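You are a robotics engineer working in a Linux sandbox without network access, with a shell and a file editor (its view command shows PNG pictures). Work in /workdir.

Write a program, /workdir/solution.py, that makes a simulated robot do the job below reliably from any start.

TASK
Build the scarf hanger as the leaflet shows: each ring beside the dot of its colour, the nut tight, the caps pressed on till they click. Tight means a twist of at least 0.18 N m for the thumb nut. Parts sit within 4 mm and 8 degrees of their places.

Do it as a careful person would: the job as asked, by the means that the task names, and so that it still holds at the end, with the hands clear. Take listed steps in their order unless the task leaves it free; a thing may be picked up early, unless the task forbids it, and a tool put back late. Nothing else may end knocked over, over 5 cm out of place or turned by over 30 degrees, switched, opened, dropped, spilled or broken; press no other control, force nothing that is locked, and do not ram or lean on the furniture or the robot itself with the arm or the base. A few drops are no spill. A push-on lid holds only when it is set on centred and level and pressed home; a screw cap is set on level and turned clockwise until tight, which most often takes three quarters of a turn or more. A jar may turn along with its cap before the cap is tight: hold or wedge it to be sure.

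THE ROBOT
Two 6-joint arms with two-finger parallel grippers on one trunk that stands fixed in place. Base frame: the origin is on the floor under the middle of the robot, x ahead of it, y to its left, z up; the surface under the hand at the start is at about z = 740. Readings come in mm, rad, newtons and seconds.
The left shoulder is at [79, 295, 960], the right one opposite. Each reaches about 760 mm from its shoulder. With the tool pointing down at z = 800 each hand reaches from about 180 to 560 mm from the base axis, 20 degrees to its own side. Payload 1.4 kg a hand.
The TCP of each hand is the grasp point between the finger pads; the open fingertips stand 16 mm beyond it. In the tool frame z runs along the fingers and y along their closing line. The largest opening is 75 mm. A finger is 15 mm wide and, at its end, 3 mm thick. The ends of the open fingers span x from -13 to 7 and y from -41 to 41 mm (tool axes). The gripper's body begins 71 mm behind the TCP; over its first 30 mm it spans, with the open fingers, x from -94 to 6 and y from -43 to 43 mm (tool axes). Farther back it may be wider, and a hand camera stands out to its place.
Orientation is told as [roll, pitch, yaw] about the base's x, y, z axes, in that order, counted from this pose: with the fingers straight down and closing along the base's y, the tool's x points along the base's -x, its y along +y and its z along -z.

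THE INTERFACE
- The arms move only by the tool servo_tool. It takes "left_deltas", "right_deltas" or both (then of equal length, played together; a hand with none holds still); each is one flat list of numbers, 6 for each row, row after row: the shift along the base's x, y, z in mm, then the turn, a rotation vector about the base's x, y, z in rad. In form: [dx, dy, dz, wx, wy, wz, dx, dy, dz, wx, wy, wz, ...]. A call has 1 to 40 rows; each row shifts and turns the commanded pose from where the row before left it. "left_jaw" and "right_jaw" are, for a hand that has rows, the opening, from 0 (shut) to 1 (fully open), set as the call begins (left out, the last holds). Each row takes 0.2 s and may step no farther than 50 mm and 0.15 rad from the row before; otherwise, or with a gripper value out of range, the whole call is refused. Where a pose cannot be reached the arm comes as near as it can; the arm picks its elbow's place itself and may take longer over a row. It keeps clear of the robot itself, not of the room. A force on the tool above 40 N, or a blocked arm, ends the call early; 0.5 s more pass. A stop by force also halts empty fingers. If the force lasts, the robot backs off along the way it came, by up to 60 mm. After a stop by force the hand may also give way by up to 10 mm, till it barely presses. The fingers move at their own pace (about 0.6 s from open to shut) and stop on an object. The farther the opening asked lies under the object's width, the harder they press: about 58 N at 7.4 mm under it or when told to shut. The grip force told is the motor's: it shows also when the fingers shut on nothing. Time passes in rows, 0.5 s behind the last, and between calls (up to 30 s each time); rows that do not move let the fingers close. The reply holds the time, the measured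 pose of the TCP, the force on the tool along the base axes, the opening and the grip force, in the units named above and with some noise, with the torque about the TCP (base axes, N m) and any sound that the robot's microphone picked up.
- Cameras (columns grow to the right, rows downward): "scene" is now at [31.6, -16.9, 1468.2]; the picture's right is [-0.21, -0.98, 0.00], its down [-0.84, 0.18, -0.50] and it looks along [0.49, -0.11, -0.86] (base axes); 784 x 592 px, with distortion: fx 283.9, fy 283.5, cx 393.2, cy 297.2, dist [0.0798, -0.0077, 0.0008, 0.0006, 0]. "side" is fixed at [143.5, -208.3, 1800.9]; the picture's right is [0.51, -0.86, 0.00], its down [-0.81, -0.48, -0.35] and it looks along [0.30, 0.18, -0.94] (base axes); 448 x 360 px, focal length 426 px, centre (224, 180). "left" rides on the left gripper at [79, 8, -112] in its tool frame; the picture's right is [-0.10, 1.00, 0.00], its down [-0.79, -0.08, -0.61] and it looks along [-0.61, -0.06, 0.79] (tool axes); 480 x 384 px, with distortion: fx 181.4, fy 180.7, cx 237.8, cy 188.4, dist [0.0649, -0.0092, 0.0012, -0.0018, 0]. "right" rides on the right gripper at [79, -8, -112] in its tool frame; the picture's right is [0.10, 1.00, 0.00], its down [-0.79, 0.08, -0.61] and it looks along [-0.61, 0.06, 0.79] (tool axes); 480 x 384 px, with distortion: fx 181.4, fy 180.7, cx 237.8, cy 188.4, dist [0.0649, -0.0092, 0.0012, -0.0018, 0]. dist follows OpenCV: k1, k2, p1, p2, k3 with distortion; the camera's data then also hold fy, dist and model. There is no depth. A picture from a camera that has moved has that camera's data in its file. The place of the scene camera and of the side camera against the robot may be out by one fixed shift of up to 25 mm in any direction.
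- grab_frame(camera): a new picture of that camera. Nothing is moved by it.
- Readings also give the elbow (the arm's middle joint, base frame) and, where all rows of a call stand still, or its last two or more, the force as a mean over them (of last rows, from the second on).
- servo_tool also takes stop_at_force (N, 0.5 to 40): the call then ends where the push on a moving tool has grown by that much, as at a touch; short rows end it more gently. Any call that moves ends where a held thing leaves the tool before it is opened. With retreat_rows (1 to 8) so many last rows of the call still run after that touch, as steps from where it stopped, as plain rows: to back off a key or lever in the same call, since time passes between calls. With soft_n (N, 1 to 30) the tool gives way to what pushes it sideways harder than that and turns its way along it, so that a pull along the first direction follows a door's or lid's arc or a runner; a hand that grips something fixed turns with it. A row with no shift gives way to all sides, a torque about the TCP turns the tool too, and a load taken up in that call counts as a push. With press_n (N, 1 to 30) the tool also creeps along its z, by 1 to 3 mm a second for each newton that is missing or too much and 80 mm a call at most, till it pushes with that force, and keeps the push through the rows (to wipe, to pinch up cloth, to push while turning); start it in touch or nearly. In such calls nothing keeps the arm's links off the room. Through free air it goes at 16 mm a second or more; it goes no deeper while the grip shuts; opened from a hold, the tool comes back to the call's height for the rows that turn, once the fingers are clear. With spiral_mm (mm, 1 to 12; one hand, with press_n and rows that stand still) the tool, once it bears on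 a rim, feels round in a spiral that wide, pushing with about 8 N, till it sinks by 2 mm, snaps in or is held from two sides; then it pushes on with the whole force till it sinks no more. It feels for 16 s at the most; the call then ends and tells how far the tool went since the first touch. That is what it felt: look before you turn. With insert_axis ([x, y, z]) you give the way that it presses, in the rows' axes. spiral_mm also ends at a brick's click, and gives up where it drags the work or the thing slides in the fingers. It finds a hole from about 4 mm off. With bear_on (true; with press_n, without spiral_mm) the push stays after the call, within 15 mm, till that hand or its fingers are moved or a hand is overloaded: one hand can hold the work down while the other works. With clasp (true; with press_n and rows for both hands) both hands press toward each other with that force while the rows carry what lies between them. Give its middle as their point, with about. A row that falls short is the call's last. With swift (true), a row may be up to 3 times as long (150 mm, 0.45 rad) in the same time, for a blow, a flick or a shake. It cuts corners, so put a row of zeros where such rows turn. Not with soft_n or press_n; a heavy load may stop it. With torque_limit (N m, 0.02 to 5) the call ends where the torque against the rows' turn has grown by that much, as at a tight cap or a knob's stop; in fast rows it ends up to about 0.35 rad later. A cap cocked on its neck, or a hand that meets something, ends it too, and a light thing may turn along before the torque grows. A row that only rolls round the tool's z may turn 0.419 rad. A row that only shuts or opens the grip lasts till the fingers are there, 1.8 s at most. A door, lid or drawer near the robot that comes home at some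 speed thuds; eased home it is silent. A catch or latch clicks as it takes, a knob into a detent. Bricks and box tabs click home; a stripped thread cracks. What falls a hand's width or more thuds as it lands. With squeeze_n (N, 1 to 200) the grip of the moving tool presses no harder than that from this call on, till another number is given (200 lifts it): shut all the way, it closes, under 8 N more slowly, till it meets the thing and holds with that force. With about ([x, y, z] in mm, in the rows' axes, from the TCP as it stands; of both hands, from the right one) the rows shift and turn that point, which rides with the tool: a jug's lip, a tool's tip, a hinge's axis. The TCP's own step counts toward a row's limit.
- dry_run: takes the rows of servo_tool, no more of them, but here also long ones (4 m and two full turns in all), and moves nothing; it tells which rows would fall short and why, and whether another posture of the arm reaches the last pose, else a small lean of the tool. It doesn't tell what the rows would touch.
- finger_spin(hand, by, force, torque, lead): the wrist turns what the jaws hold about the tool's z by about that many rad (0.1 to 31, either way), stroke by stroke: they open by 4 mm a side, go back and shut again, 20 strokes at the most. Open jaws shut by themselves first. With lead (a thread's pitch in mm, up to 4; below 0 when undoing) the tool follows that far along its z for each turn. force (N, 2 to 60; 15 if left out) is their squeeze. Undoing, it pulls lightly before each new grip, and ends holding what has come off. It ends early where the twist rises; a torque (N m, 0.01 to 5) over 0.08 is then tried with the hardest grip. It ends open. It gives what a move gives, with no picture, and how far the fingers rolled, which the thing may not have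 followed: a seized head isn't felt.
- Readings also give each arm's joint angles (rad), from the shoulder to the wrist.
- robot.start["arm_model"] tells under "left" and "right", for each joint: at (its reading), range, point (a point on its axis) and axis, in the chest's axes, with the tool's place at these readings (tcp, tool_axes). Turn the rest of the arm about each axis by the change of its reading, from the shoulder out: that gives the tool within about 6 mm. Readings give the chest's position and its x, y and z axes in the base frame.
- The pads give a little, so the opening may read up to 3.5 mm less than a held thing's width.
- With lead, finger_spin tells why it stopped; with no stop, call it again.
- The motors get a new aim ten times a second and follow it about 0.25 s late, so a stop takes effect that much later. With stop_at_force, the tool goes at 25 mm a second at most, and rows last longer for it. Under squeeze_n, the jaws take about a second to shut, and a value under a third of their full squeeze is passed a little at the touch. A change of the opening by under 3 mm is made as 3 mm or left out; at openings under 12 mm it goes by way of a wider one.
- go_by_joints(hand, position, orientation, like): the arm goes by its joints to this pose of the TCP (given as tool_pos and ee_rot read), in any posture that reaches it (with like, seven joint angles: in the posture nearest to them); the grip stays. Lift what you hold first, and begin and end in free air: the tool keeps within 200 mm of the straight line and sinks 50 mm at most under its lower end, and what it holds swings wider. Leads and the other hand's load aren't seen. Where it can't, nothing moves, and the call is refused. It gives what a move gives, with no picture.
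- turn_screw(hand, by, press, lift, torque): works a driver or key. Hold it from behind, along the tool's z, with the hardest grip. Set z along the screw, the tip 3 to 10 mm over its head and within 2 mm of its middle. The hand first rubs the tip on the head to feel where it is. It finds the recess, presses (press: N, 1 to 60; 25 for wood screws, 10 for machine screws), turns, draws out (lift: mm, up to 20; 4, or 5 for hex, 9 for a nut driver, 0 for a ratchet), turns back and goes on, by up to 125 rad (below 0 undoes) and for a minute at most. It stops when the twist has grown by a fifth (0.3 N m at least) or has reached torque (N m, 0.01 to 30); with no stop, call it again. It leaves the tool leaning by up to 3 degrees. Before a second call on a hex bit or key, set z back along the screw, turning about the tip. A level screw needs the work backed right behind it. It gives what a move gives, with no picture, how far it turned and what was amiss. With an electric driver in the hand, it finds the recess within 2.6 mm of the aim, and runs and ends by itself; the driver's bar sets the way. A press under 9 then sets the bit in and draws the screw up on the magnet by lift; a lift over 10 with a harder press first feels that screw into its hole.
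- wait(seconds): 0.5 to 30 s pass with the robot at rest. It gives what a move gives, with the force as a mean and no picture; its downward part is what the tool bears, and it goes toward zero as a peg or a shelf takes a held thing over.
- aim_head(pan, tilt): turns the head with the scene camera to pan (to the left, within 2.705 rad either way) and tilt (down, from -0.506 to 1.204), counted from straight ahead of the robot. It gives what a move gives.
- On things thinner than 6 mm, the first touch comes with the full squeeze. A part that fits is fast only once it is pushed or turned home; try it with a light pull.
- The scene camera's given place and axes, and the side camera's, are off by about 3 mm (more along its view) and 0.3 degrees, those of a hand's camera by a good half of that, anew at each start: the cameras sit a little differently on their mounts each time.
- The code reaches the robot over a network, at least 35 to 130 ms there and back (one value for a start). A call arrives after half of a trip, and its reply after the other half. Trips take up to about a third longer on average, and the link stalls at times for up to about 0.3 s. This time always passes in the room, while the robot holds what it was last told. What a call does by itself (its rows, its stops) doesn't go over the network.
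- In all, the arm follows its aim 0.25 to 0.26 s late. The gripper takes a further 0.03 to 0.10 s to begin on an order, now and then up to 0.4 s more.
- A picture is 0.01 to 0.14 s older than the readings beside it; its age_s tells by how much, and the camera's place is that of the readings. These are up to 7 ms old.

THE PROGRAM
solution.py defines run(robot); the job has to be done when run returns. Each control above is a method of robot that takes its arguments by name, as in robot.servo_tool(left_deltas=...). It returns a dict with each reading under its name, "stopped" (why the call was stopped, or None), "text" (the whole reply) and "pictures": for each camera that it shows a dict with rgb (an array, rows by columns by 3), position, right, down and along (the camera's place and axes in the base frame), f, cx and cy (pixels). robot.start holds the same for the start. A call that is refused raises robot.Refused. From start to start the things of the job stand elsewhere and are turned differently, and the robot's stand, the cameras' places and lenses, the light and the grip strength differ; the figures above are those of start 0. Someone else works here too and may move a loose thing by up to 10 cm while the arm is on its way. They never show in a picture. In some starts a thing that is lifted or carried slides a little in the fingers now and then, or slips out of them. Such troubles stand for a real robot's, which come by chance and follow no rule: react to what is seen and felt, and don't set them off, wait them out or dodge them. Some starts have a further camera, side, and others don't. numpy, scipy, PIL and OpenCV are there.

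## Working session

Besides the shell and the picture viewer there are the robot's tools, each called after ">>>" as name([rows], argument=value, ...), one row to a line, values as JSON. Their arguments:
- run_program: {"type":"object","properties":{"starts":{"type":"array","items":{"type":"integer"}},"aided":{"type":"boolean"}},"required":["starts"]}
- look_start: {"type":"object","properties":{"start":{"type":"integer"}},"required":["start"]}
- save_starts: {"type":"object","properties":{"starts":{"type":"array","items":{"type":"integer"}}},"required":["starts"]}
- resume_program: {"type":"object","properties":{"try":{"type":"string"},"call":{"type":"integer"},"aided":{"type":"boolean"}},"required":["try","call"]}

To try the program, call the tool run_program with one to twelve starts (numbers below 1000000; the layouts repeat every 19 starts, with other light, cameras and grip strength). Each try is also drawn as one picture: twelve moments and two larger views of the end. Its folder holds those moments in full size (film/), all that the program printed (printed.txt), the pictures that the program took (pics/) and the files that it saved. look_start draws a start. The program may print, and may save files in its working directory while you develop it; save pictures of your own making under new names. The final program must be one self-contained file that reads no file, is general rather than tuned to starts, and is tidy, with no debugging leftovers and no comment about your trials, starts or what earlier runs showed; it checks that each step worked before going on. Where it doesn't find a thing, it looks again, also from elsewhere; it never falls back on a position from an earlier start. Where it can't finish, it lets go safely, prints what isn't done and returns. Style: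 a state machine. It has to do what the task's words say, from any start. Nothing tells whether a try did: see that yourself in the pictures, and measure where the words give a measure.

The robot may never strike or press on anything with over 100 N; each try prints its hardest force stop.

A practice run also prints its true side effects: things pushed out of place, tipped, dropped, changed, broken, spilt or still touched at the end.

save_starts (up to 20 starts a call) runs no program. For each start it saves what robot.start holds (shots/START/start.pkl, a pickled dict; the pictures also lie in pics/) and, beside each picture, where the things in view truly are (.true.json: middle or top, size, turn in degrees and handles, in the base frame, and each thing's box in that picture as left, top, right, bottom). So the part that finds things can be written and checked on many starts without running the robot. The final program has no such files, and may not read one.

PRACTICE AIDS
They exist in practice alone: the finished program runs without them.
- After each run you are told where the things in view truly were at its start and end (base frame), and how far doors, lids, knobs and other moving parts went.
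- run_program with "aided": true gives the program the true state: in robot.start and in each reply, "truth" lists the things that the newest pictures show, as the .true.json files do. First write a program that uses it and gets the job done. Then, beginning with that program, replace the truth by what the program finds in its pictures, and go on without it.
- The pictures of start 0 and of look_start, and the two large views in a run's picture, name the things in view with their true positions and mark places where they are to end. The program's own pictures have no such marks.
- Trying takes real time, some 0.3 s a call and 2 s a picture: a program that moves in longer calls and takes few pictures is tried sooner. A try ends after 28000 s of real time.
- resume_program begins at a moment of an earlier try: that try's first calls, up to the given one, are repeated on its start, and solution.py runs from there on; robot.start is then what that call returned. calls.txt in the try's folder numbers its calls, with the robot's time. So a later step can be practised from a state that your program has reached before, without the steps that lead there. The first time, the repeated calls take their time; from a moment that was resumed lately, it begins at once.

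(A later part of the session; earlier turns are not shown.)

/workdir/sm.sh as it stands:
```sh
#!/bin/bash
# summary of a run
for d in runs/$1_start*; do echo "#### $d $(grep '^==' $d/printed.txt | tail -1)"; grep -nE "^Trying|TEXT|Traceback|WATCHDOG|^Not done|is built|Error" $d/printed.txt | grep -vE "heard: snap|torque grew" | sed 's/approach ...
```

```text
start 81: the program ran to its end; ended at 1807 s after 1020 calls; force stops 0; side effects: none; picture: runs/031_start81/film.png
truly, at the start (base frame, mm): hanger bar middle [451.0, -67.0, 755.0], turned -71.0 degrees; hanger ring middle [554.0, -478.0, 746.0], turned -58.0 degrees; hanger ring middle [666.0, -403.0, 746.0], turned 83.0 degrees; hanger ring middle [446.0, -375.0, 746.0], turned -99.0 degrees; hanger ring middle [430.0, -486.0, 746.0], turned -38.0 degrees; hanger ring middle [548.0, -347.0, 746.0], turned -173.0 degrees; hanger hook middle [622.0, 268.0, 746.0], turned -180.0 degrees; clamp disc middle [626.0, 167.0, 744.0], turned -74.0 degrees; thumb nut middle [533.0, 181.0, 746.0], turned 134.0 degrees; ring cap middle [395.0, 178.0, 747.0], turned 74.0 degrees; ring cap middle [470.0, 160.0, 747.0], turned -130.0 degrees; ring cap middle [457.0, 200.0, 747.0], turned 135.0 degrees; ring cap middle [474.0, 312.0, 747.0], turned -155.0 degrees; ring cap middle [414.0, 233.0, 747.0], turned -62.0 degrees; red tape gun middle [274.0, 484.0, 769.0], turned 10.0 degrees; rolled undercap middle [260.0, -725.0, 775.0], turned -90.0 degrees
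truly, at the end (base frame, mm): hanger bar middle [475.0, -68.0, 756.0], turned -93.0 degrees; hanger ring middle [428.0, 90.0, 746.0], turned -92.0 degrees; hanger ring middle [423.0, 12.0, 746.0], turned -92.0 degrees; hanger ring middle [418.0, -63.0, 746.0], turned -96.0 degrees; hanger ring middle [414.0, -142.0, 746.0], turned -95.0 degrees; hanger ring middle [409.0, -220.0, 746.0], turned -94.0 degrees; hanger hook middle [536.0, -72.0, 746.0], turned -92.0 degrees; clamp disc middle [493.0, -70.0, 756.0], turned -66.0 degrees; thumb nut middle [493.0, -70.0, 766.0], turned 103.0 degrees; ring cap middle [459.0, 89.0, 758.0], turned 78.0 degrees; ring cap middle [441.0, -223.0, 758.0], turned -129.0 degrees; ring cap middle [445.0, -145.0, 758.0], turned 139.0 degrees; ring cap middle [455.0, 11.0, 758.0], turned -152.0 degrees; ring cap middle [450.0, -67.0, 758.0], turned -59.0 degrees; red tape gun middle [274.0, 484.0, 769.0], turned 10.0 degrees; brown carton right wall middle [240.0, 710.0, 744.0], turned to 2.0 degrees (shut 90.0, open 0.0)
truly, parts that move: brown carton right wall turns from 90 (shut) to 0 (open) degrees: 2 at the start, 2 to 2 on the way, 2 at the end
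 [ 0.05 -0.06  0.  ] 15.70
slid [ 0.17 -0.11 -0.01] [ 0.    0.65 -0.  ]
sight [ 0.19 -0.28  1.58] [-0.63 -0.05 -0.  ]
SUNK 0 6.52 [ 0.19 -0.28] 0.93 [0. 0.]
DEPTH 6.52 [ 0.19 -0.28] 0.93
  press 15.76 3.57 7.10
  press 15.36 7.21 11.70
  press 14.75 9.08 16.10
  TEXT 1015 heard: snap
  press 13.76 11.59 20.10
== 1018 SURVEY 1799s real 1612
survey n132/0.90 p[483.21 -80.24 738.65] r[  0.08  -0.05 -93.56] sw-0.01 []
== 1020 PLAN 1807s real 1616
== 1020 FINISH 1807s real 1616
The hanger is built.
-----------------------------------------------------------------------------------------------------------------------------------------------------------------------------------------------------------------------------------------------------------------------------------------------------------------------------------------------------------------------------------------------------------------------------------------------------------------------------------------------------------------------------------------------------------------------------------------------------------------------------------------------------------------------------------------------------------------------------------------------------------------------------------------------------------------------------------------------------------------------------------------------------------------------------------------------------------------------------------------------------------------------------------------------------------------------------------------------------------------------------------------------------------------------------------------------------------------------------------------------------------------------------------------------------------------------------------------------------------------------------------------------------------------------------------------------------------------------------------------------------------------------------------------------------------------------------------------------------------------------------------------------------------------------------------------------------------------------------------------------------------------------------------------------------------------------------------------------------------------------------------------------------------------------------------------------------------------------------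---------------------------------------------------------------------------------------------------

start 82: the program ran to its end; ended at 2059 s after 1045 calls; force stops 0; side effects: none; picture: runs/031_start82/film.png
truly, at the start (base frame, mm): hanger bar middle [542.0, -105.0, 755.0], turned -90.0 degrees; hanger ring middle [622.0, -582.0, 746.0], turned -96.0 degrees; hanger ring middle [718.0, -441.0, 746.0], turned 103.0 degrees; hanger ring middle [478.0, -392.0, 746.0], turned -78.0 degrees; hanger ring middle [572.0, -480.0, 746.0], turned 179.0 degrees; hanger ring middle [594.0, -365.0, 746.0], turned -107.0 degrees; hanger hook middle [604.0, 340.0, 746.0], turned 143.0 degrees; clamp disc middle [445.0, 234.0, 744.0], turned 39.0 degrees; thumb nut middle [611.0, 175.0, 746.0], turned 134.0 degrees; ring cap middle [461.0, 70.0, 747.0], turned 106.0 degrees; ring cap middle [622.0, 78.0, 747.0], turned 49.0 degrees; ring cap middle [437.0, 132.0, 747.0], turned -70.0 degrees; ring cap middle [533.0, 234.0, 747.0], turned 33.0 degrees; ring cap middle [505.0, 325.0, 747.0], turned -58.0 degrees; red tape gun middle [324.0, 484.0, 769.0], turned 10.0 degrees; brown carton right wall middle [290.0, 710.0, 744.0], turned to 2.0 degrees (shut 90.0, open 0.0)
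truly, at the end (base frame, mm): hanger bar middle [497.0, -178.0, 756.0], turned -88.0 degrees; hanger ring middle [435.0, -24.0, 746.0], turned -88.0 degrees; hanger ring middle [437.0, -101.0, 746.0], turned -89.0 degrees; hanger ring middle [440.0, -180.0, 746.0], turned -88.0 degrees; hanger ring middle [442.0, -258.0, 746.0], turned -88.0 degrees; hanger ring middle [444.0, -335.0, 746.0], turned -89.0 degrees; hanger hook middle [557.0, -178.0, 746.0], turned -90.0 degrees; clamp disc middle [515.0, -178.0, 756.0], turned -2.0 degrees; thumb nut middle [514.0, -177.0, 766.0], turned 102.0 degrees; ring cap middle [471.0, -178.0, 758.0], turned 101.0 degrees; ring cap middle [476.0, -334.0, 758.0], turned 21.0 degrees; ring cap middle [469.0, -100.0, 758.0], turned -77.0 degrees; ring cap middle [474.0, -256.0, 758.0], turned 29.0 degrees; ring cap middle [467.0, -23.0, 758.0], turned -62.0 degrees; red tape gun middle [324.0, 484.0, 769.0], turned 10.0 degrees; perfume roller middle [230.0, -725.0, 774.0], turned -90.0 degrees
truly, parts that move: brown carton right wall turns from 90 (shut) to 0 (open) degrees: 2 at the start, 2 to 2 on the way, 2 at the end; brown carton right bottom flap turns from 90 (shut) to 0 (open) degrees: -0 at the start, -0 to -0 on the way, -0 at the end
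slid [ 0.25 -0.15 -0.01] [-0.    0.52  0.  ]
sight [ 0.15 -0.6   1.94] [-0.38  0.35  0.  ]
SUNK 0 6.16 [ 0.15 -0.6 ] 2.22 [0. 0.]
DEPTH 6.16 [ 0.15 -0.6 ] 2.22
  press 14.92 3.04 6.40
  press 14.54 5.28 11.00
  press 14.15 7.85 15.60
  press 13.77 9.72 20.20
  TEXT 1040 heard: snap
  press 12.77 11.78 24.20
== 1043 SURVEY 2052s real 1739
survey n82/0.72 p[ 484.28 -178.53  739.6 ] r[ -0.02  -0.01 -88.28] sw-0.15 []
== 1045 PLAN 2059s real 1743
== 1045 FINISH 2059s real 1743
The hanger is built.
-----------------------------------------------------------------------------------------------------------------------------------------------------------------------------------------------------------------------------------------------------------------------------------------------------------------------------------------------------------------------------------------------------------------------------------------------------------------------------------------------------------------------------------------------------------------------------------------------------------------------------------------------------------------------------------------------------------------------------------------------------------------------------------------------------------------------------------------------------------------------------------------------------------------------------------------------------------------------------------------------------------------------------------------------------------------------------------------------------------------------------------------------------------------------------------------------------------------------------------------------------------------------------------------------------------------------------------------------------------------------------------------------------------------------------------------------------------------------------------------------------------------------------------------------------------------------------------------------------------------------------------------------------------------------------------------------------------------------------------------------------------------------------------------------------------------------------------------------------------------------------------------------------------------------------------------------------------------------------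---------------------------------------------------------------------------------------------------

start 83: the program ran to its end; ended at 1386 s after 739 calls; force stops 0; side effects: none; picture: runs/031_start83/film.png
truly, at the start (base frame, mm): hanger bar middle [344.0, 27.0, 755.0], turned -98.0 degrees; hanger ring middle [560.0, -399.0, 746.0], turned -101.0 degrees; hanger ring middle [581.0, -287.0, 746.0], turned -105.0 degrees; hanger ring middle [355.0, -264.0, 746.0], turned -35.0 degrees; hanger ring middle [377.0, -418.0, 746.0], turned 62.0 degrees; hanger ring middle [457.0, -161.0, 746.0], turned 3.0 degrees; hanger hook middle [536.0, 343.0, 746.0], turned -49.0 degrees; clamp disc middle [487.0, 216.0, 744.0], turned -70.0 degrees; thumb nut middle [473.0, 145.0, 746.0], turned 146.0 degrees; ring cap middle [337.0, 296.0, 747.0], turned 154.0 degrees; ring cap middle [448.0, 279.0, 747.0], turned 71.0 degrees; ring cap middle [293.0, 323.0, 747.0], turned 62.0 degrees; ring cap middle [341.0, 257.0, 747.0], turned 67.0 degrees; ring cap middle [396.0, 399.0, 747.0], turned -127.0 degrees; lip balm middle [240.0, -625.0, 772.0], turned -90.0 degrees; rolled undercap middle [160.0, -625.0, 775.0], turned -90.0 degrees
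truly, at the end (base frame, mm): hanger bar middle [386.0, 23.0, 756.0], turned -101.0 degrees; hanger ring middle [361.0, 188.0, 746.0], turned -101.0 degrees; hanger ring middle [345.0, 111.0, 746.0], turned -102.0 degrees; hanger ring middle [330.0, 34.0, 746.0], turned -102.0 degrees; hanger ring middle [315.0, -42.0, 746.0], turned -101.0 degrees; hanger ring middle [299.0, -119.0, 746.0], turned -102.0 degrees; hanger hook middle [445.0, 12.0, 746.0], turned -100.0 degrees; clamp disc middle [403.0, 19.0, 756.0], turned -118.0 degrees; thumb nut middle [403.0, 19.0, 766.0], turned 112.0 degrees; ring cap middle [392.0, 181.0, 758.0], turned 150.0 degrees; ring cap middle [346.0, -49.0, 758.0], turned 68.0 degrees; ring cap middle [376.0, 104.0, 758.0], turned 58.0 degrees; ring cap middle [330.0, -125.0, 758.0], turned 63.0 degrees; ring cap middle [361.0, 28.0, 758.0], turned -131.0 degrees; red tape gun middle [174.0, 584.0, 769.0], turned 10.0 degrees; lip balm middle [240.0, -625.0, 772.0], turned -90.0 degrees

sight [-0.52 -0.38  3.01] [-0.38  0.46  0.  ]
SUNK 0 5.09 [-0.52 -0.38] 0.19 [0. 0.]
DEPTH 5.09 [-0.52 -0.38] 0.19
  press 12.55 2.62 5.10
  press 12.23 4.04 9.80
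  press 11.71 4.70 14.30
  press 11.49 6.09 19.10
  press 11.17 7.78 23.80
  press 10.86 9.39 28.50
  TEXT 733 heard: snap
  press 9.39 9.98 32.00
== 736 SURVEY 1375s real 1290
survey n126/0.91 p[384.34  26.51 738.55] r[   0.12   -0.28 -101.61] sw-0.03 []
== 739 PLAN 1386s real 1296
== 739 FINISH 1386s real 1296
The hanger is built.
--------------------------------------------------------------------------------------------------------------------------------------------------------------------------------------------------------------------------------------------------------------------------------------------------------------------------------------------------------------------------------------------------------------------------------------------------------------------------------------------------------------------------------------------------------------------------------------------------------------------------------------------------------------------------------------------------------------------------------------------------------------------------------------------------------------------------------------------------------------------------------------------------------------------------------------------------------------------------------------------------------------------------------------------------------------------------------------------------------------------------------------------------------------------------------------------------------------------------------------------------------------------------------------------------------------------------------------------------------------------------------------------------------------------------------------------------------------------------------------------------------------------------------------------------------------------------------------------------------------------------------------------------------------------------------------------------------------------------------------------------------------------------------------------------------------------------------------------------------------------------------------------------------------------------------------------------------------------------------------------------------------------------------------------------------------------------------

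start 84: the program ran to its end; ended at 1690 s after 886 calls; force stops 0; side effects: none; picture: runs/031_start84/film.png
truly, at the start (base frame, mm): hanger bar middle [449.0, 6.0, 755.0], turned 94.0 degrees; hanger ring middle [525.0, -460.0, 746.0], turned -126.0 degrees; hanger ring middle [620.0, -332.0, 746.0], turned -174.0 degrees; hanger ring middle [398.0, -278.0, 746.0], turned -94.0 degrees; hanger ring middle [400.0, -435.0, 746.0], turned -149.0 degrees; hanger ring middle [507.0, -290.0, 746.0], turned -80.0 degrees; hanger hook middle [570.0, 365.0, 746.0], turned 129.0 degrees; clamp disc middle [539.0, -9.0, 744.0], turned 20.0 degrees; thumb nut middle [483.0, 251.0, 746.0], turned -88.0 degrees; ring cap middle [443.0, 236.0, 747.0], turned -10.0 degrees; ring cap middle [332.0, 219.0, 747.0], turned 14.0 degrees; ring cap middle [359.0, 365.0, 747.0], turned -162.0 degrees; ring cap middle [480.0, 336.0, 747.0], turned -101.0 degrees; ring cap middle [447.0, 414.0, 747.0], turned -175.0 degrees; leaflet middle [637.0, -8.0, 888.0], turned -89.0 degrees; red tape gun middle [224.0, 584.0, 769.0], turned 10.0 degrees
truly, at the end (base frame, mm): hanger bar middle [430.0, -1.0, 756.0], turned 83.0 degrees; hanger ring middle [467.0, -163.0, 746.0], turned 82.0 degrees; hanger ring middle [477.0, -85.0, 746.0], turned 82.0 degrees; hanger ring middle [486.0, -8.0, 746.0], turned 83.0 degrees; hanger ring middle [496.0, 70.0, 746.0], turned 83.0 degrees; hanger ring middle [505.0, 147.0, 746.0], turned 84.0 degrees; hanger hook middle [371.0, 8.0, 746.0], turned 81.0 degrees; clamp disc middle [413.0, 2.0, 756.0], turned -60.0 degrees; thumb nut middle [413.0, 1.0, 766.0], turned -126.0 degrees; ring cap middle [446.0,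 -82.0, 758.0], turned -12.0 degrees; ring cap middle [437.0, -159.0, 758.0], turned 15.0 degrees; ring cap middle [475.0, 151.0, 758.0], turned -162.0 degrees; ring cap middle [465.0, 73.0, 758.0], turned -101.0 degrees; ring cap middle [456.0, -4.0, 758.0], turned -176.0 degrees; red tape gun middle [224.0, 584.0, 769.0], turned 10.0 degrees; rolled undercap middle [210.0, -625.0, 775.0], turned -90.0 degrees
7 -0.01] [-0.    1.03  0.01]
sight [ 0.33 -0.79  4.16] [-0.55  0.78  0.  ]
SUNK 0 3.94 [ 0.33 -0.79] 0.64 [0. 0.]
DEPTH 3.94 [ 0.33 -0.79] 0.64
  press 13.94 3.10 5.60
  press 13.64 4.80 10.30
  press 13.44 5.50 15.10
  press 13.14 7.64 19.80
  press 12.43 8.94 24.10
  TEXT 881 heard: snap
  press 11.63 11.20 28.30
== 884 SURVEY 1682s real 1537
survey n111/0.95 p[446.34  -3.   738.71] r[-0.13 -0.1  83.06] sw-0.03 []
== 886 PLAN 1690s real 1542
== 886 FINISH 1690s real 1542
The hanger is built.
----------------------------------------------------------------------------------------------------------------------------------------------------------------------------------------------------------------------------------------------------------------------------------------------------------------------------------------------------------------------------------------------------------------------------------------------------------------------------------------------------------------------------------------------------------------------------------------------------------------------------------------------------------------------------------------------------------------------------------------------------------------------------------------------------------------------------------------------------------------------------------------------------------------------------------------------------------------------------------------------------------------------------------------------------------------------------------------------------------------------------------------------------------------------------------------------------------------------------------------------------------------------------------------------------------------------------------------------------------------------------------------------------------------------------------------------------------------------------------------------------------------------------------------------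----------------------------------------------------------------------------------------------------------------------------------------------------------------------------------------------------------------------------------------------------------------------------------------------------------------------------------------------------------------------------------------------------------------------------------------------------------------------------------------------------------------------------------

start 85: the program ran to its end; ended at 1751 s after 931 calls; force stops 0; side effects: none; picture: runs/031_start85/film.png
truly, at the start (base frame, mm): hanger bar middle [471.0, -59.0, 755.0], turned -93.0 degrees; hanger ring middle [545.0, -441.0, 746.0], turned 119.0 degrees; hanger ring middle [634.0, -306.0, 746.0], turned -101.0 degrees; hanger ring middle [356.0, -204.0, 746.0], turned -26.0 degrees; hanger ring middle [420.0, -455.0, 746.0], turned -99.0 degrees; hanger ring middle [420.0, -357.0, 746.0], turned -75.0 degrees; hanger hook middle [446.0, 355.0, 746.0], turned 72.0 degrees; clamp disc middle [577.0, 214.0, 744.0], turned -55.0 degrees; thumb nut middle [516.0, 188.0, 746.0], turned -161.0 degrees; ring cap middle [371.0, 91.0, 747.0], turned 109.0 degrees; ring cap middle [391.0, 183.0, 747.0], turned 80.0 degrees; ring cap middle [337.0, 247.0, 747.0], turned -8.0 degrees; ring cap middle [460.0, 214.0, 747.0], turned -113.0 degrees; ring cap middle [351.0, 348.0, 747.0], turned -15.0 degrees; lip balm middle [290.0, -675.0, 772.0], turned -90.0 degrees; rolled undercap middle [210.0, -675.0, 775.0], turned -90.0 degrees
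truly, at the end (base frame, mm): hanger bar middle [418.0, -50.0, 756.0], turned -100.0 degrees; hanger ring middle [390.0, 114.0, 746.0], turned -100.0 degrees; hanger ring middle [376.0, 37.0, 746.0], turned -100.0 degrees; hanger ring middle [362.0, -39.0, 746.0], turned -101.0 degrees; hanger ring middle [348.0, -116.0, 746.0], turned -100.0 degrees; hanger ring middle [334.0, -193.0, 746.0], turned -100.0 degrees; hanger hook middle [477.0, -61.0, 746.0], turned -100.0 degrees; clamp disc middle [435.0, -54.0, 756.0], turned -61.0 degrees; thumb nut middle [436.0, -54.0, 766.0], turned 169.0 degrees; ring cap middle [393.0, -46.0, 758.0], turned 104.0 degrees; ring cap middle [407.0, 31.0, 758.0], turned 77.0 degrees; ring cap middle [421.0, 108.0, 758.0], turned -11.0 degrees; ring cap middle [366.0, -199.0, 758.0], turned -115.0 degrees; ring cap middle [379.0, -123.0, 758.0], turned -18.0 degrees; red tape gun middle [224.0, 534.0, 769.0], turned 10.0 degrees; rolled undercap middle [210.0, -675.0, 775.0], turned -90.0 degrees
truly, parts that move: brown carton right wall turns from 90 (shut) to 0 (open) degrees: 2 at the start, 2 to 2 on the way, 2 at the end
r[ -0.56   0.37 -90.26] sw-0.12 [-0.14 -0.03 -0.  ] 15.40
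slid [ 0.28 -0.1  -0.  ] [0.   0.58 0.  ]
sight [-0.2  -0.52  1.93] [-0.4   0.39  0.  ]
SUNK 0 6.17 [-0.2  -0.52] 0.83 [0. 0.]
DEPTH 6.17 [-0.2  -0.52] 0.83
  press 15.46 3.88 5.00
  press 15.06 6.82 9.60
  TEXT 926 heard: snap
  press 13.98 9.79 13.50
== 929 SURVEY 1743s real 1588
survey n129/0.88 p[407.97 -59.72 738.25] r[   0.17   -0.25 -100.29] sw-0.02 []
== 931 PLAN 1751s real 1592
== 931 FINISH 1751s real 1592
The hanger is built.
---------------------------------------------------------------------------------------------------------------------------------------------------------------------------------------------------------------------------------------------------------------------------------------------------------------------------------------------------------------------------------------------------------------------------------------------------------------------------------------------------------------------------------------------------------------------------------------------------------------------------------------------------------------------------------------------------------------------------------------------------------------------------------------------------------------------------------------------------------------------------------------------------------------------------------------------------------------------------------------------------------------------------------------------------------------------------------------------------------------------------------------------------------------------------------------------------------------------------------------------------------------------------------------------------------------------------------------------------------------------------------------------------------------------------------------------------------------------------------------------------------------------------------------------------------------------------------------------------------------------------------------------------------------------------------------------------------------------------------------------------------------------------------------------------------------------------------------------------------------------------------------------------------------------------------------------------------------------------------------------------------------------------------------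-----------------------------------------

start 86: the program ran to its end; ended at 1487 s after 790 calls; force stops 0; side effects: none; picture: runs/031_start86/film.png
truly, at the start (base frame, mm): hanger bar middle [334.0, -24.0, 755.0], turned -81.0 degrees; hanger ring middle [511.0, -405.0, 746.0], turned -94.0 degrees; hanger ring middle [568.0, -303.0, 746.0], turned 114.0 degrees; hanger ring middle [342.0, -285.0, 746.0], turned -88.0 degrees; hanger ring middle [339.0, -429.0, 746.0], turned -15.0 degrees; hanger ring middle [455.0, -314.0, 746.0], turned -87.0 degrees; hanger hook middle [573.0, 327.0, 746.0], turned 125.0 degrees; clamp disc middle [470.0, 417.0, 744.0], turned -49.0 degrees; thumb nut middle [536.0, 237.0, 746.0], turned 165.0 degrees; ring cap middle [339.0, 266.0, 747.0], turned -72.0 degrees; ring cap middle [355.0, 221.0, 747.0], turned 98.0 degrees; ring cap middle [321.0, 308.0, 747.0], turned -54.0 degrees; ring cap middle [409.0, 384.0, 747.0], turned -38.0 degrees; ring cap middle [466.0, 353.0, 747.0], turned -103.0 degrees; red tape gun middle [174.0, 584.0, 769.0], turned 10.0 degrees; lip balm middle [240.0, -625.0, 772.0], turned -90.0 degrees
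truly, at the end (base frame, mm): hanger bar middle [335.0, -89.0, 756.0], turned -91.0 degrees; hanger ring middle [281.0, 69.0, 746.0], turned -91.0 degrees; hanger ring middle [279.0, -9.0, 746.0], turned -92.0 degrees; hanger ring middle [278.0, -87.0, 746.0], turned -93.0 degrees; hanger ring middle [277.0, -165.0, 746.0], turned -92.0 degrees; hanger ring middle [275.0, -243.0, 746.0], turned -93.0 degrees; hanger hook middle [395.0, -90.0, 746.0], turned -90.0 degrees; clamp disc middle [352.0, -90.0, 756.0], turned -63.0 degrees; thumb nut middle [352.0, -90.0, 766.0], turned 148.0 degrees; ring cap middle [312.0, 67.0, 758.0], turned -68.0 degrees; ring cap middle [307.0, -245.0, 758.0], turned 104.0 degrees; ring cap middle [310.0, -89.0, 758.0], turned -48.0 degrees; ring cap middle [311.0, -11.0, 758.0], turned -32.0 degrees; ring cap middle [308.0, -167.0, 758.0], turned -97.0 degrees; red tape gun middle [174.0, 584.0, 769.0], turned 10.0 degrees; lip balm middle [240.0, -625.0, 772.0], turned -90.0 degrees
0.76 p[381.12 -89.92 753.04] r[ 0.6   0.78 29.77] sw0.03 [-0.12 -0.15  0.  ] 15.80
slid [ 0.06  0.04 -0.01] [ 0.01  1.04 -0.01]
sight [-0.65 -0.1   2.18] [ 0.49  0.75 -0.  ]
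SUNK 0 5.92 [-0.65 -0.1 ] 1.02 [0. 0.]
DEPTH 5.92 [-0.65 -0.1 ] 1.02
  press 16.92 5.41 5.50
  TEXT 785 heard: snap
  press 15.92 9.44 9.50
== 788 SURVEY 1481s real 1335
survey n133/0.94 p[339.34 -82.2  739.9 ] r[  0.06   0.05 -91.06] sw-0.03 []
== 790 PLAN 1487s real 1339
== 790 FINISH 1487s real 1339
The hanger is built.
--------------------------------------------------------------------------------------------------------------------------------------------------------------------------------------------------------------------------------------------------------------------------------------------------------------------------------------------------------------------------------------------------------------------------------------------------------------------------------------------------------------------------------------------------------------------------------------------------------------------------------------------------------------------------------------------------------------------------------------------------------------------------------------------------------------------------------------------------------------------------------------------------------------------------------------------------------------------------------------------------------------------------------------------------------------------------------------------------------------------------------------------------------------------------------------------------------------------------------------------------------------------------------------------------------------------------------------------------------------------------------------------------------------------------------------------------------------------------------------------------------------------------------------------------------------------------------------------------------------------------------------------------------------------------------------------------------------------------------------------------------------------------------------------------------------------------------------------------------------------------------------------------------------------------------------------------------------------------------------------------------------------------------------------------------------------------------

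start 87: the program ran to its end; ended at 1502 s after 792 calls; force stops 0; side effects: none; picture: runs/031_start87/film.png
truly, at the start (base frame, mm): hanger bar middle [462.0, -103.0, 755.0], turned -86.0 degrees; hanger ring middle [536.0, -505.0, 746.0], turned -29.0 degrees; hanger ring middle [659.0, -427.0, 746.0], turned 3.0 degrees; hanger ring middle [426.0, -400.0, 746.0], turned 169.0 degrees; hanger ring middle [415.0, -514.0, 746.0], turned 99.0 degrees; hanger ring middle [555.0, -378.0, 746.0], turned -77.0 degrees; hanger hook middle [643.0, 276.0, 746.0], turned -179.0 degrees; clamp disc middle [570.0, 315.0, 744.0], turned 54.0 degrees; thumb nut middle [548.0, 66.0, 746.0], turned -14.0 degrees; ring cap middle [473.0, 177.0, 747.0], turned 88.0 degrees; ring cap middle [521.0, 158.0, 747.0], turned -148.0 degrees; ring cap middle [459.0, 128.0, 747.0], turned -175.0 degrees; ring cap middle [502.0, 253.0, 747.0], turned -118.0 degrees; ring cap middle [403.0, 307.0, 747.0], turned -164.0 degrees; red tape gun middle [274.0, 484.0, 769.0], turned 10.0 degrees; rolled undercap middle [260.0, -725.0, 775.0], turned -90.0 degrees
truly, at the end (base frame, mm): hanger bar middle [456.0, -100.0, 756.0], turned -91.0 degrees; hanger ring middle [403.0, 57.0, 746.0], turned -91.0 degrees; hanger ring middle [401.0, -20.0, 746.0], turned -91.0 degrees; hanger ring middle [399.0, -99.0, 746.0], turned -91.0 degrees; hanger ring middle [397.0, -177.0, 746.0], turned -91.0 degrees; hanger ring middle [395.0, -255.0, 746.0], turned -91.0 degrees; hanger hook middle [517.0, -101.0, 746.0], turned -91.0 degrees; clamp disc middle [474.0, -100.0, 756.0], turned 65.0 degrees; thumb nut middle [474.0, -100.0, 766.0], turned -37.0 degrees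; ring cap middle [431.0, -99.0, 758.0], turned 94.0 degrees; ring cap middle [433.0, -21.0, 758.0], turned -144.0 degrees; ring cap middle [427.0, -255.0, 758.0], turned -166.0 degrees; ring cap middle [435.0, 57.0, 758.0], turned -113.0 degrees; ring cap middle [429.0, -177.0, 758.0], turned -157.0 degrees; red tape gun middle [274.0, 484.0, 769.0], turned 10.0 degrees; rolled undercap middle [260.0, -725.0, 775.0], turned -90.0 degrees
truly, parts that move: brown carton right wall turns from 90 (shut) to 0 (open) degrees: 2 at the start, 2 to 2 on the way, 2 at the end
 sw0.08 [0.08 0.02 0.  ] 15.60
slid [ 0.05  0.07 -0.01] [ 0.    0.76 -0.  ]
sight [-0.87 -0.15  2.58] [ 0.39  0.16 -0.  ]
SUNK 0 5.52 [-0.87 -0.15] 2.27 [0. 0.]
DEPTH 5.52 [-0.87 -0.15] 2.27
  press 12.29 3.79 7.70
  press 12.01 6.58 12.40
  press 11.58 8.69 16.90
  TEXT 787 heard: snap
  press 10.64 11.39 21.00
== 790 SURVEY 1495s real 1422
survey n115/0.82 p[442.48 -91.61 738.83] r[  0.04   0.15 -91.07] sw-0.07 []
== 792 PLAN 1502s real 1425
== 792 FINISH 1502s real 1425
The hanger is built.
------------------------------------------------------------------------------------------------------------------------------------------------------------------------------------------------------------------------------------------------------------------------------------------------------------------------------------------------------------------------------------------------------------------------------------------------------------------------------------------------------------------------------------------------------------------------------------------------------------------------------------------------------------------------------------------------------------------------------------------------------------------------------------------------------------------------------------------------------------------------------------------------------------------------------------------------------------------------------------------------------------------------------------------------------------------------------------------------------------------------------------------------------------------------------------------------------------------------------------------------------------------------------------------------------------------------------------------------------------------------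--------------------------------------------------------------------------------------------------------------------------------------------------------------------------------------------------------------------------------------------------------------------------------------------------------------------------------------------------------------------------------------------------------------------------------------------------------------------------------------------------------------------------------------------------------------------------------------------------------------------------------------------------------------------------------------------------------
```

```bash
cd /workdir && ./sm.sh 031 8 130; for d in runs/031_start*; do echo $d snaps $(grep -c "heard: snap" $d/printed.txt) twist $(grep "^twist" $d/printed.txt | tail -1 | awk -F']' '{print $2}' | awk '{print $1}'); done
```

```text
#### runs/031_start76 == 889 FINISH 1617s real 1492
115:Trying to put the part on its pin: the clamp disc has slid in the fingers.
658:The hanger is built.
#### runs/031_start77 == 781 FINISH 1407s real 1378
680:The hanger is built.
#### runs/031_start78 == 805 FINISH 1534s real 1416
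179:  TEXT 242 stopped in row 5 (left hand): the held thing left the tool; the commanded pose is now the measured one
181:Trying to put the part on its pin: the thumb nut has slipped out of the fingers.
668:The hanger is built.
#### runs/031_start79 == 1043 FINISH 1849s real 1697
269:Trying to put the part on its pin: the thumb nut does not go on its pin.
625:Trying to put the part on its pin: the cap has slid in the fingers.
848:The hanger is built.
#### runs/031_start80 == 783 FINISH 1475s real 1366
7:Trying to learn where an arm truly is: the left hand has no free way.
276:Trying to take a part: the orange ring is not where it was.
633:The hanger is built.
#### runs/031_start81 == 1020 FINISH 1807s real 1616
883:The hanger is built.
#### runs/031_start82 == 1045 FINISH 2059s real 1743
2:Trying to find the bar, the table and the leaflet: the bar is not in sight.
5:Trying to find the bar, the table and the leaflet: the bar is not in sight.
743:The hanger is built.
#### runs/031_start83 == 739 FINISH 1386s real 1296
557:Trying to take a part: the cap is not where it was.
598:The hanger is built.
#### runs/031_start84 == 886 FINISH 1690s real 1542
691:The hanger is built.
#### runs/031_start85 == 931 FINISH 1751s real 1592
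508:Trying to put the part on its pin: the purple ring has slid in the fingers.
726:The hanger is built.
#### runs/031_start86 == 790 FINISH 1487s real 1339
609:The hanger is built.
#### runs/031_start87 == 792 FINISH 1502s real 1425
71:Trying to take a part: the clamp disc is not where it was.
622:The hanger is built.
runs/031_start76 snaps 5 twist 0.46
runs/031_start77 snaps 5 twist 0.40
runs/031_start78 snaps 5 twist 0.37
runs/031_start79 snaps 5 twist 0.36
runs/031_start80 snaps 5 twist 0.38
runs/031_start81 snaps 5 twist 0.39
runs/031_start82 snaps 5 twist 0.39
runs/031_start83 snaps 5 twist 0.45
runs/031_start84 snaps 5 twist 0.39
runs/031_start85 snaps 5 twist 0.39
runs/031_start86 snaps 5 twist 0.36
runs/031_start87 snaps 5 twist 0.41
```

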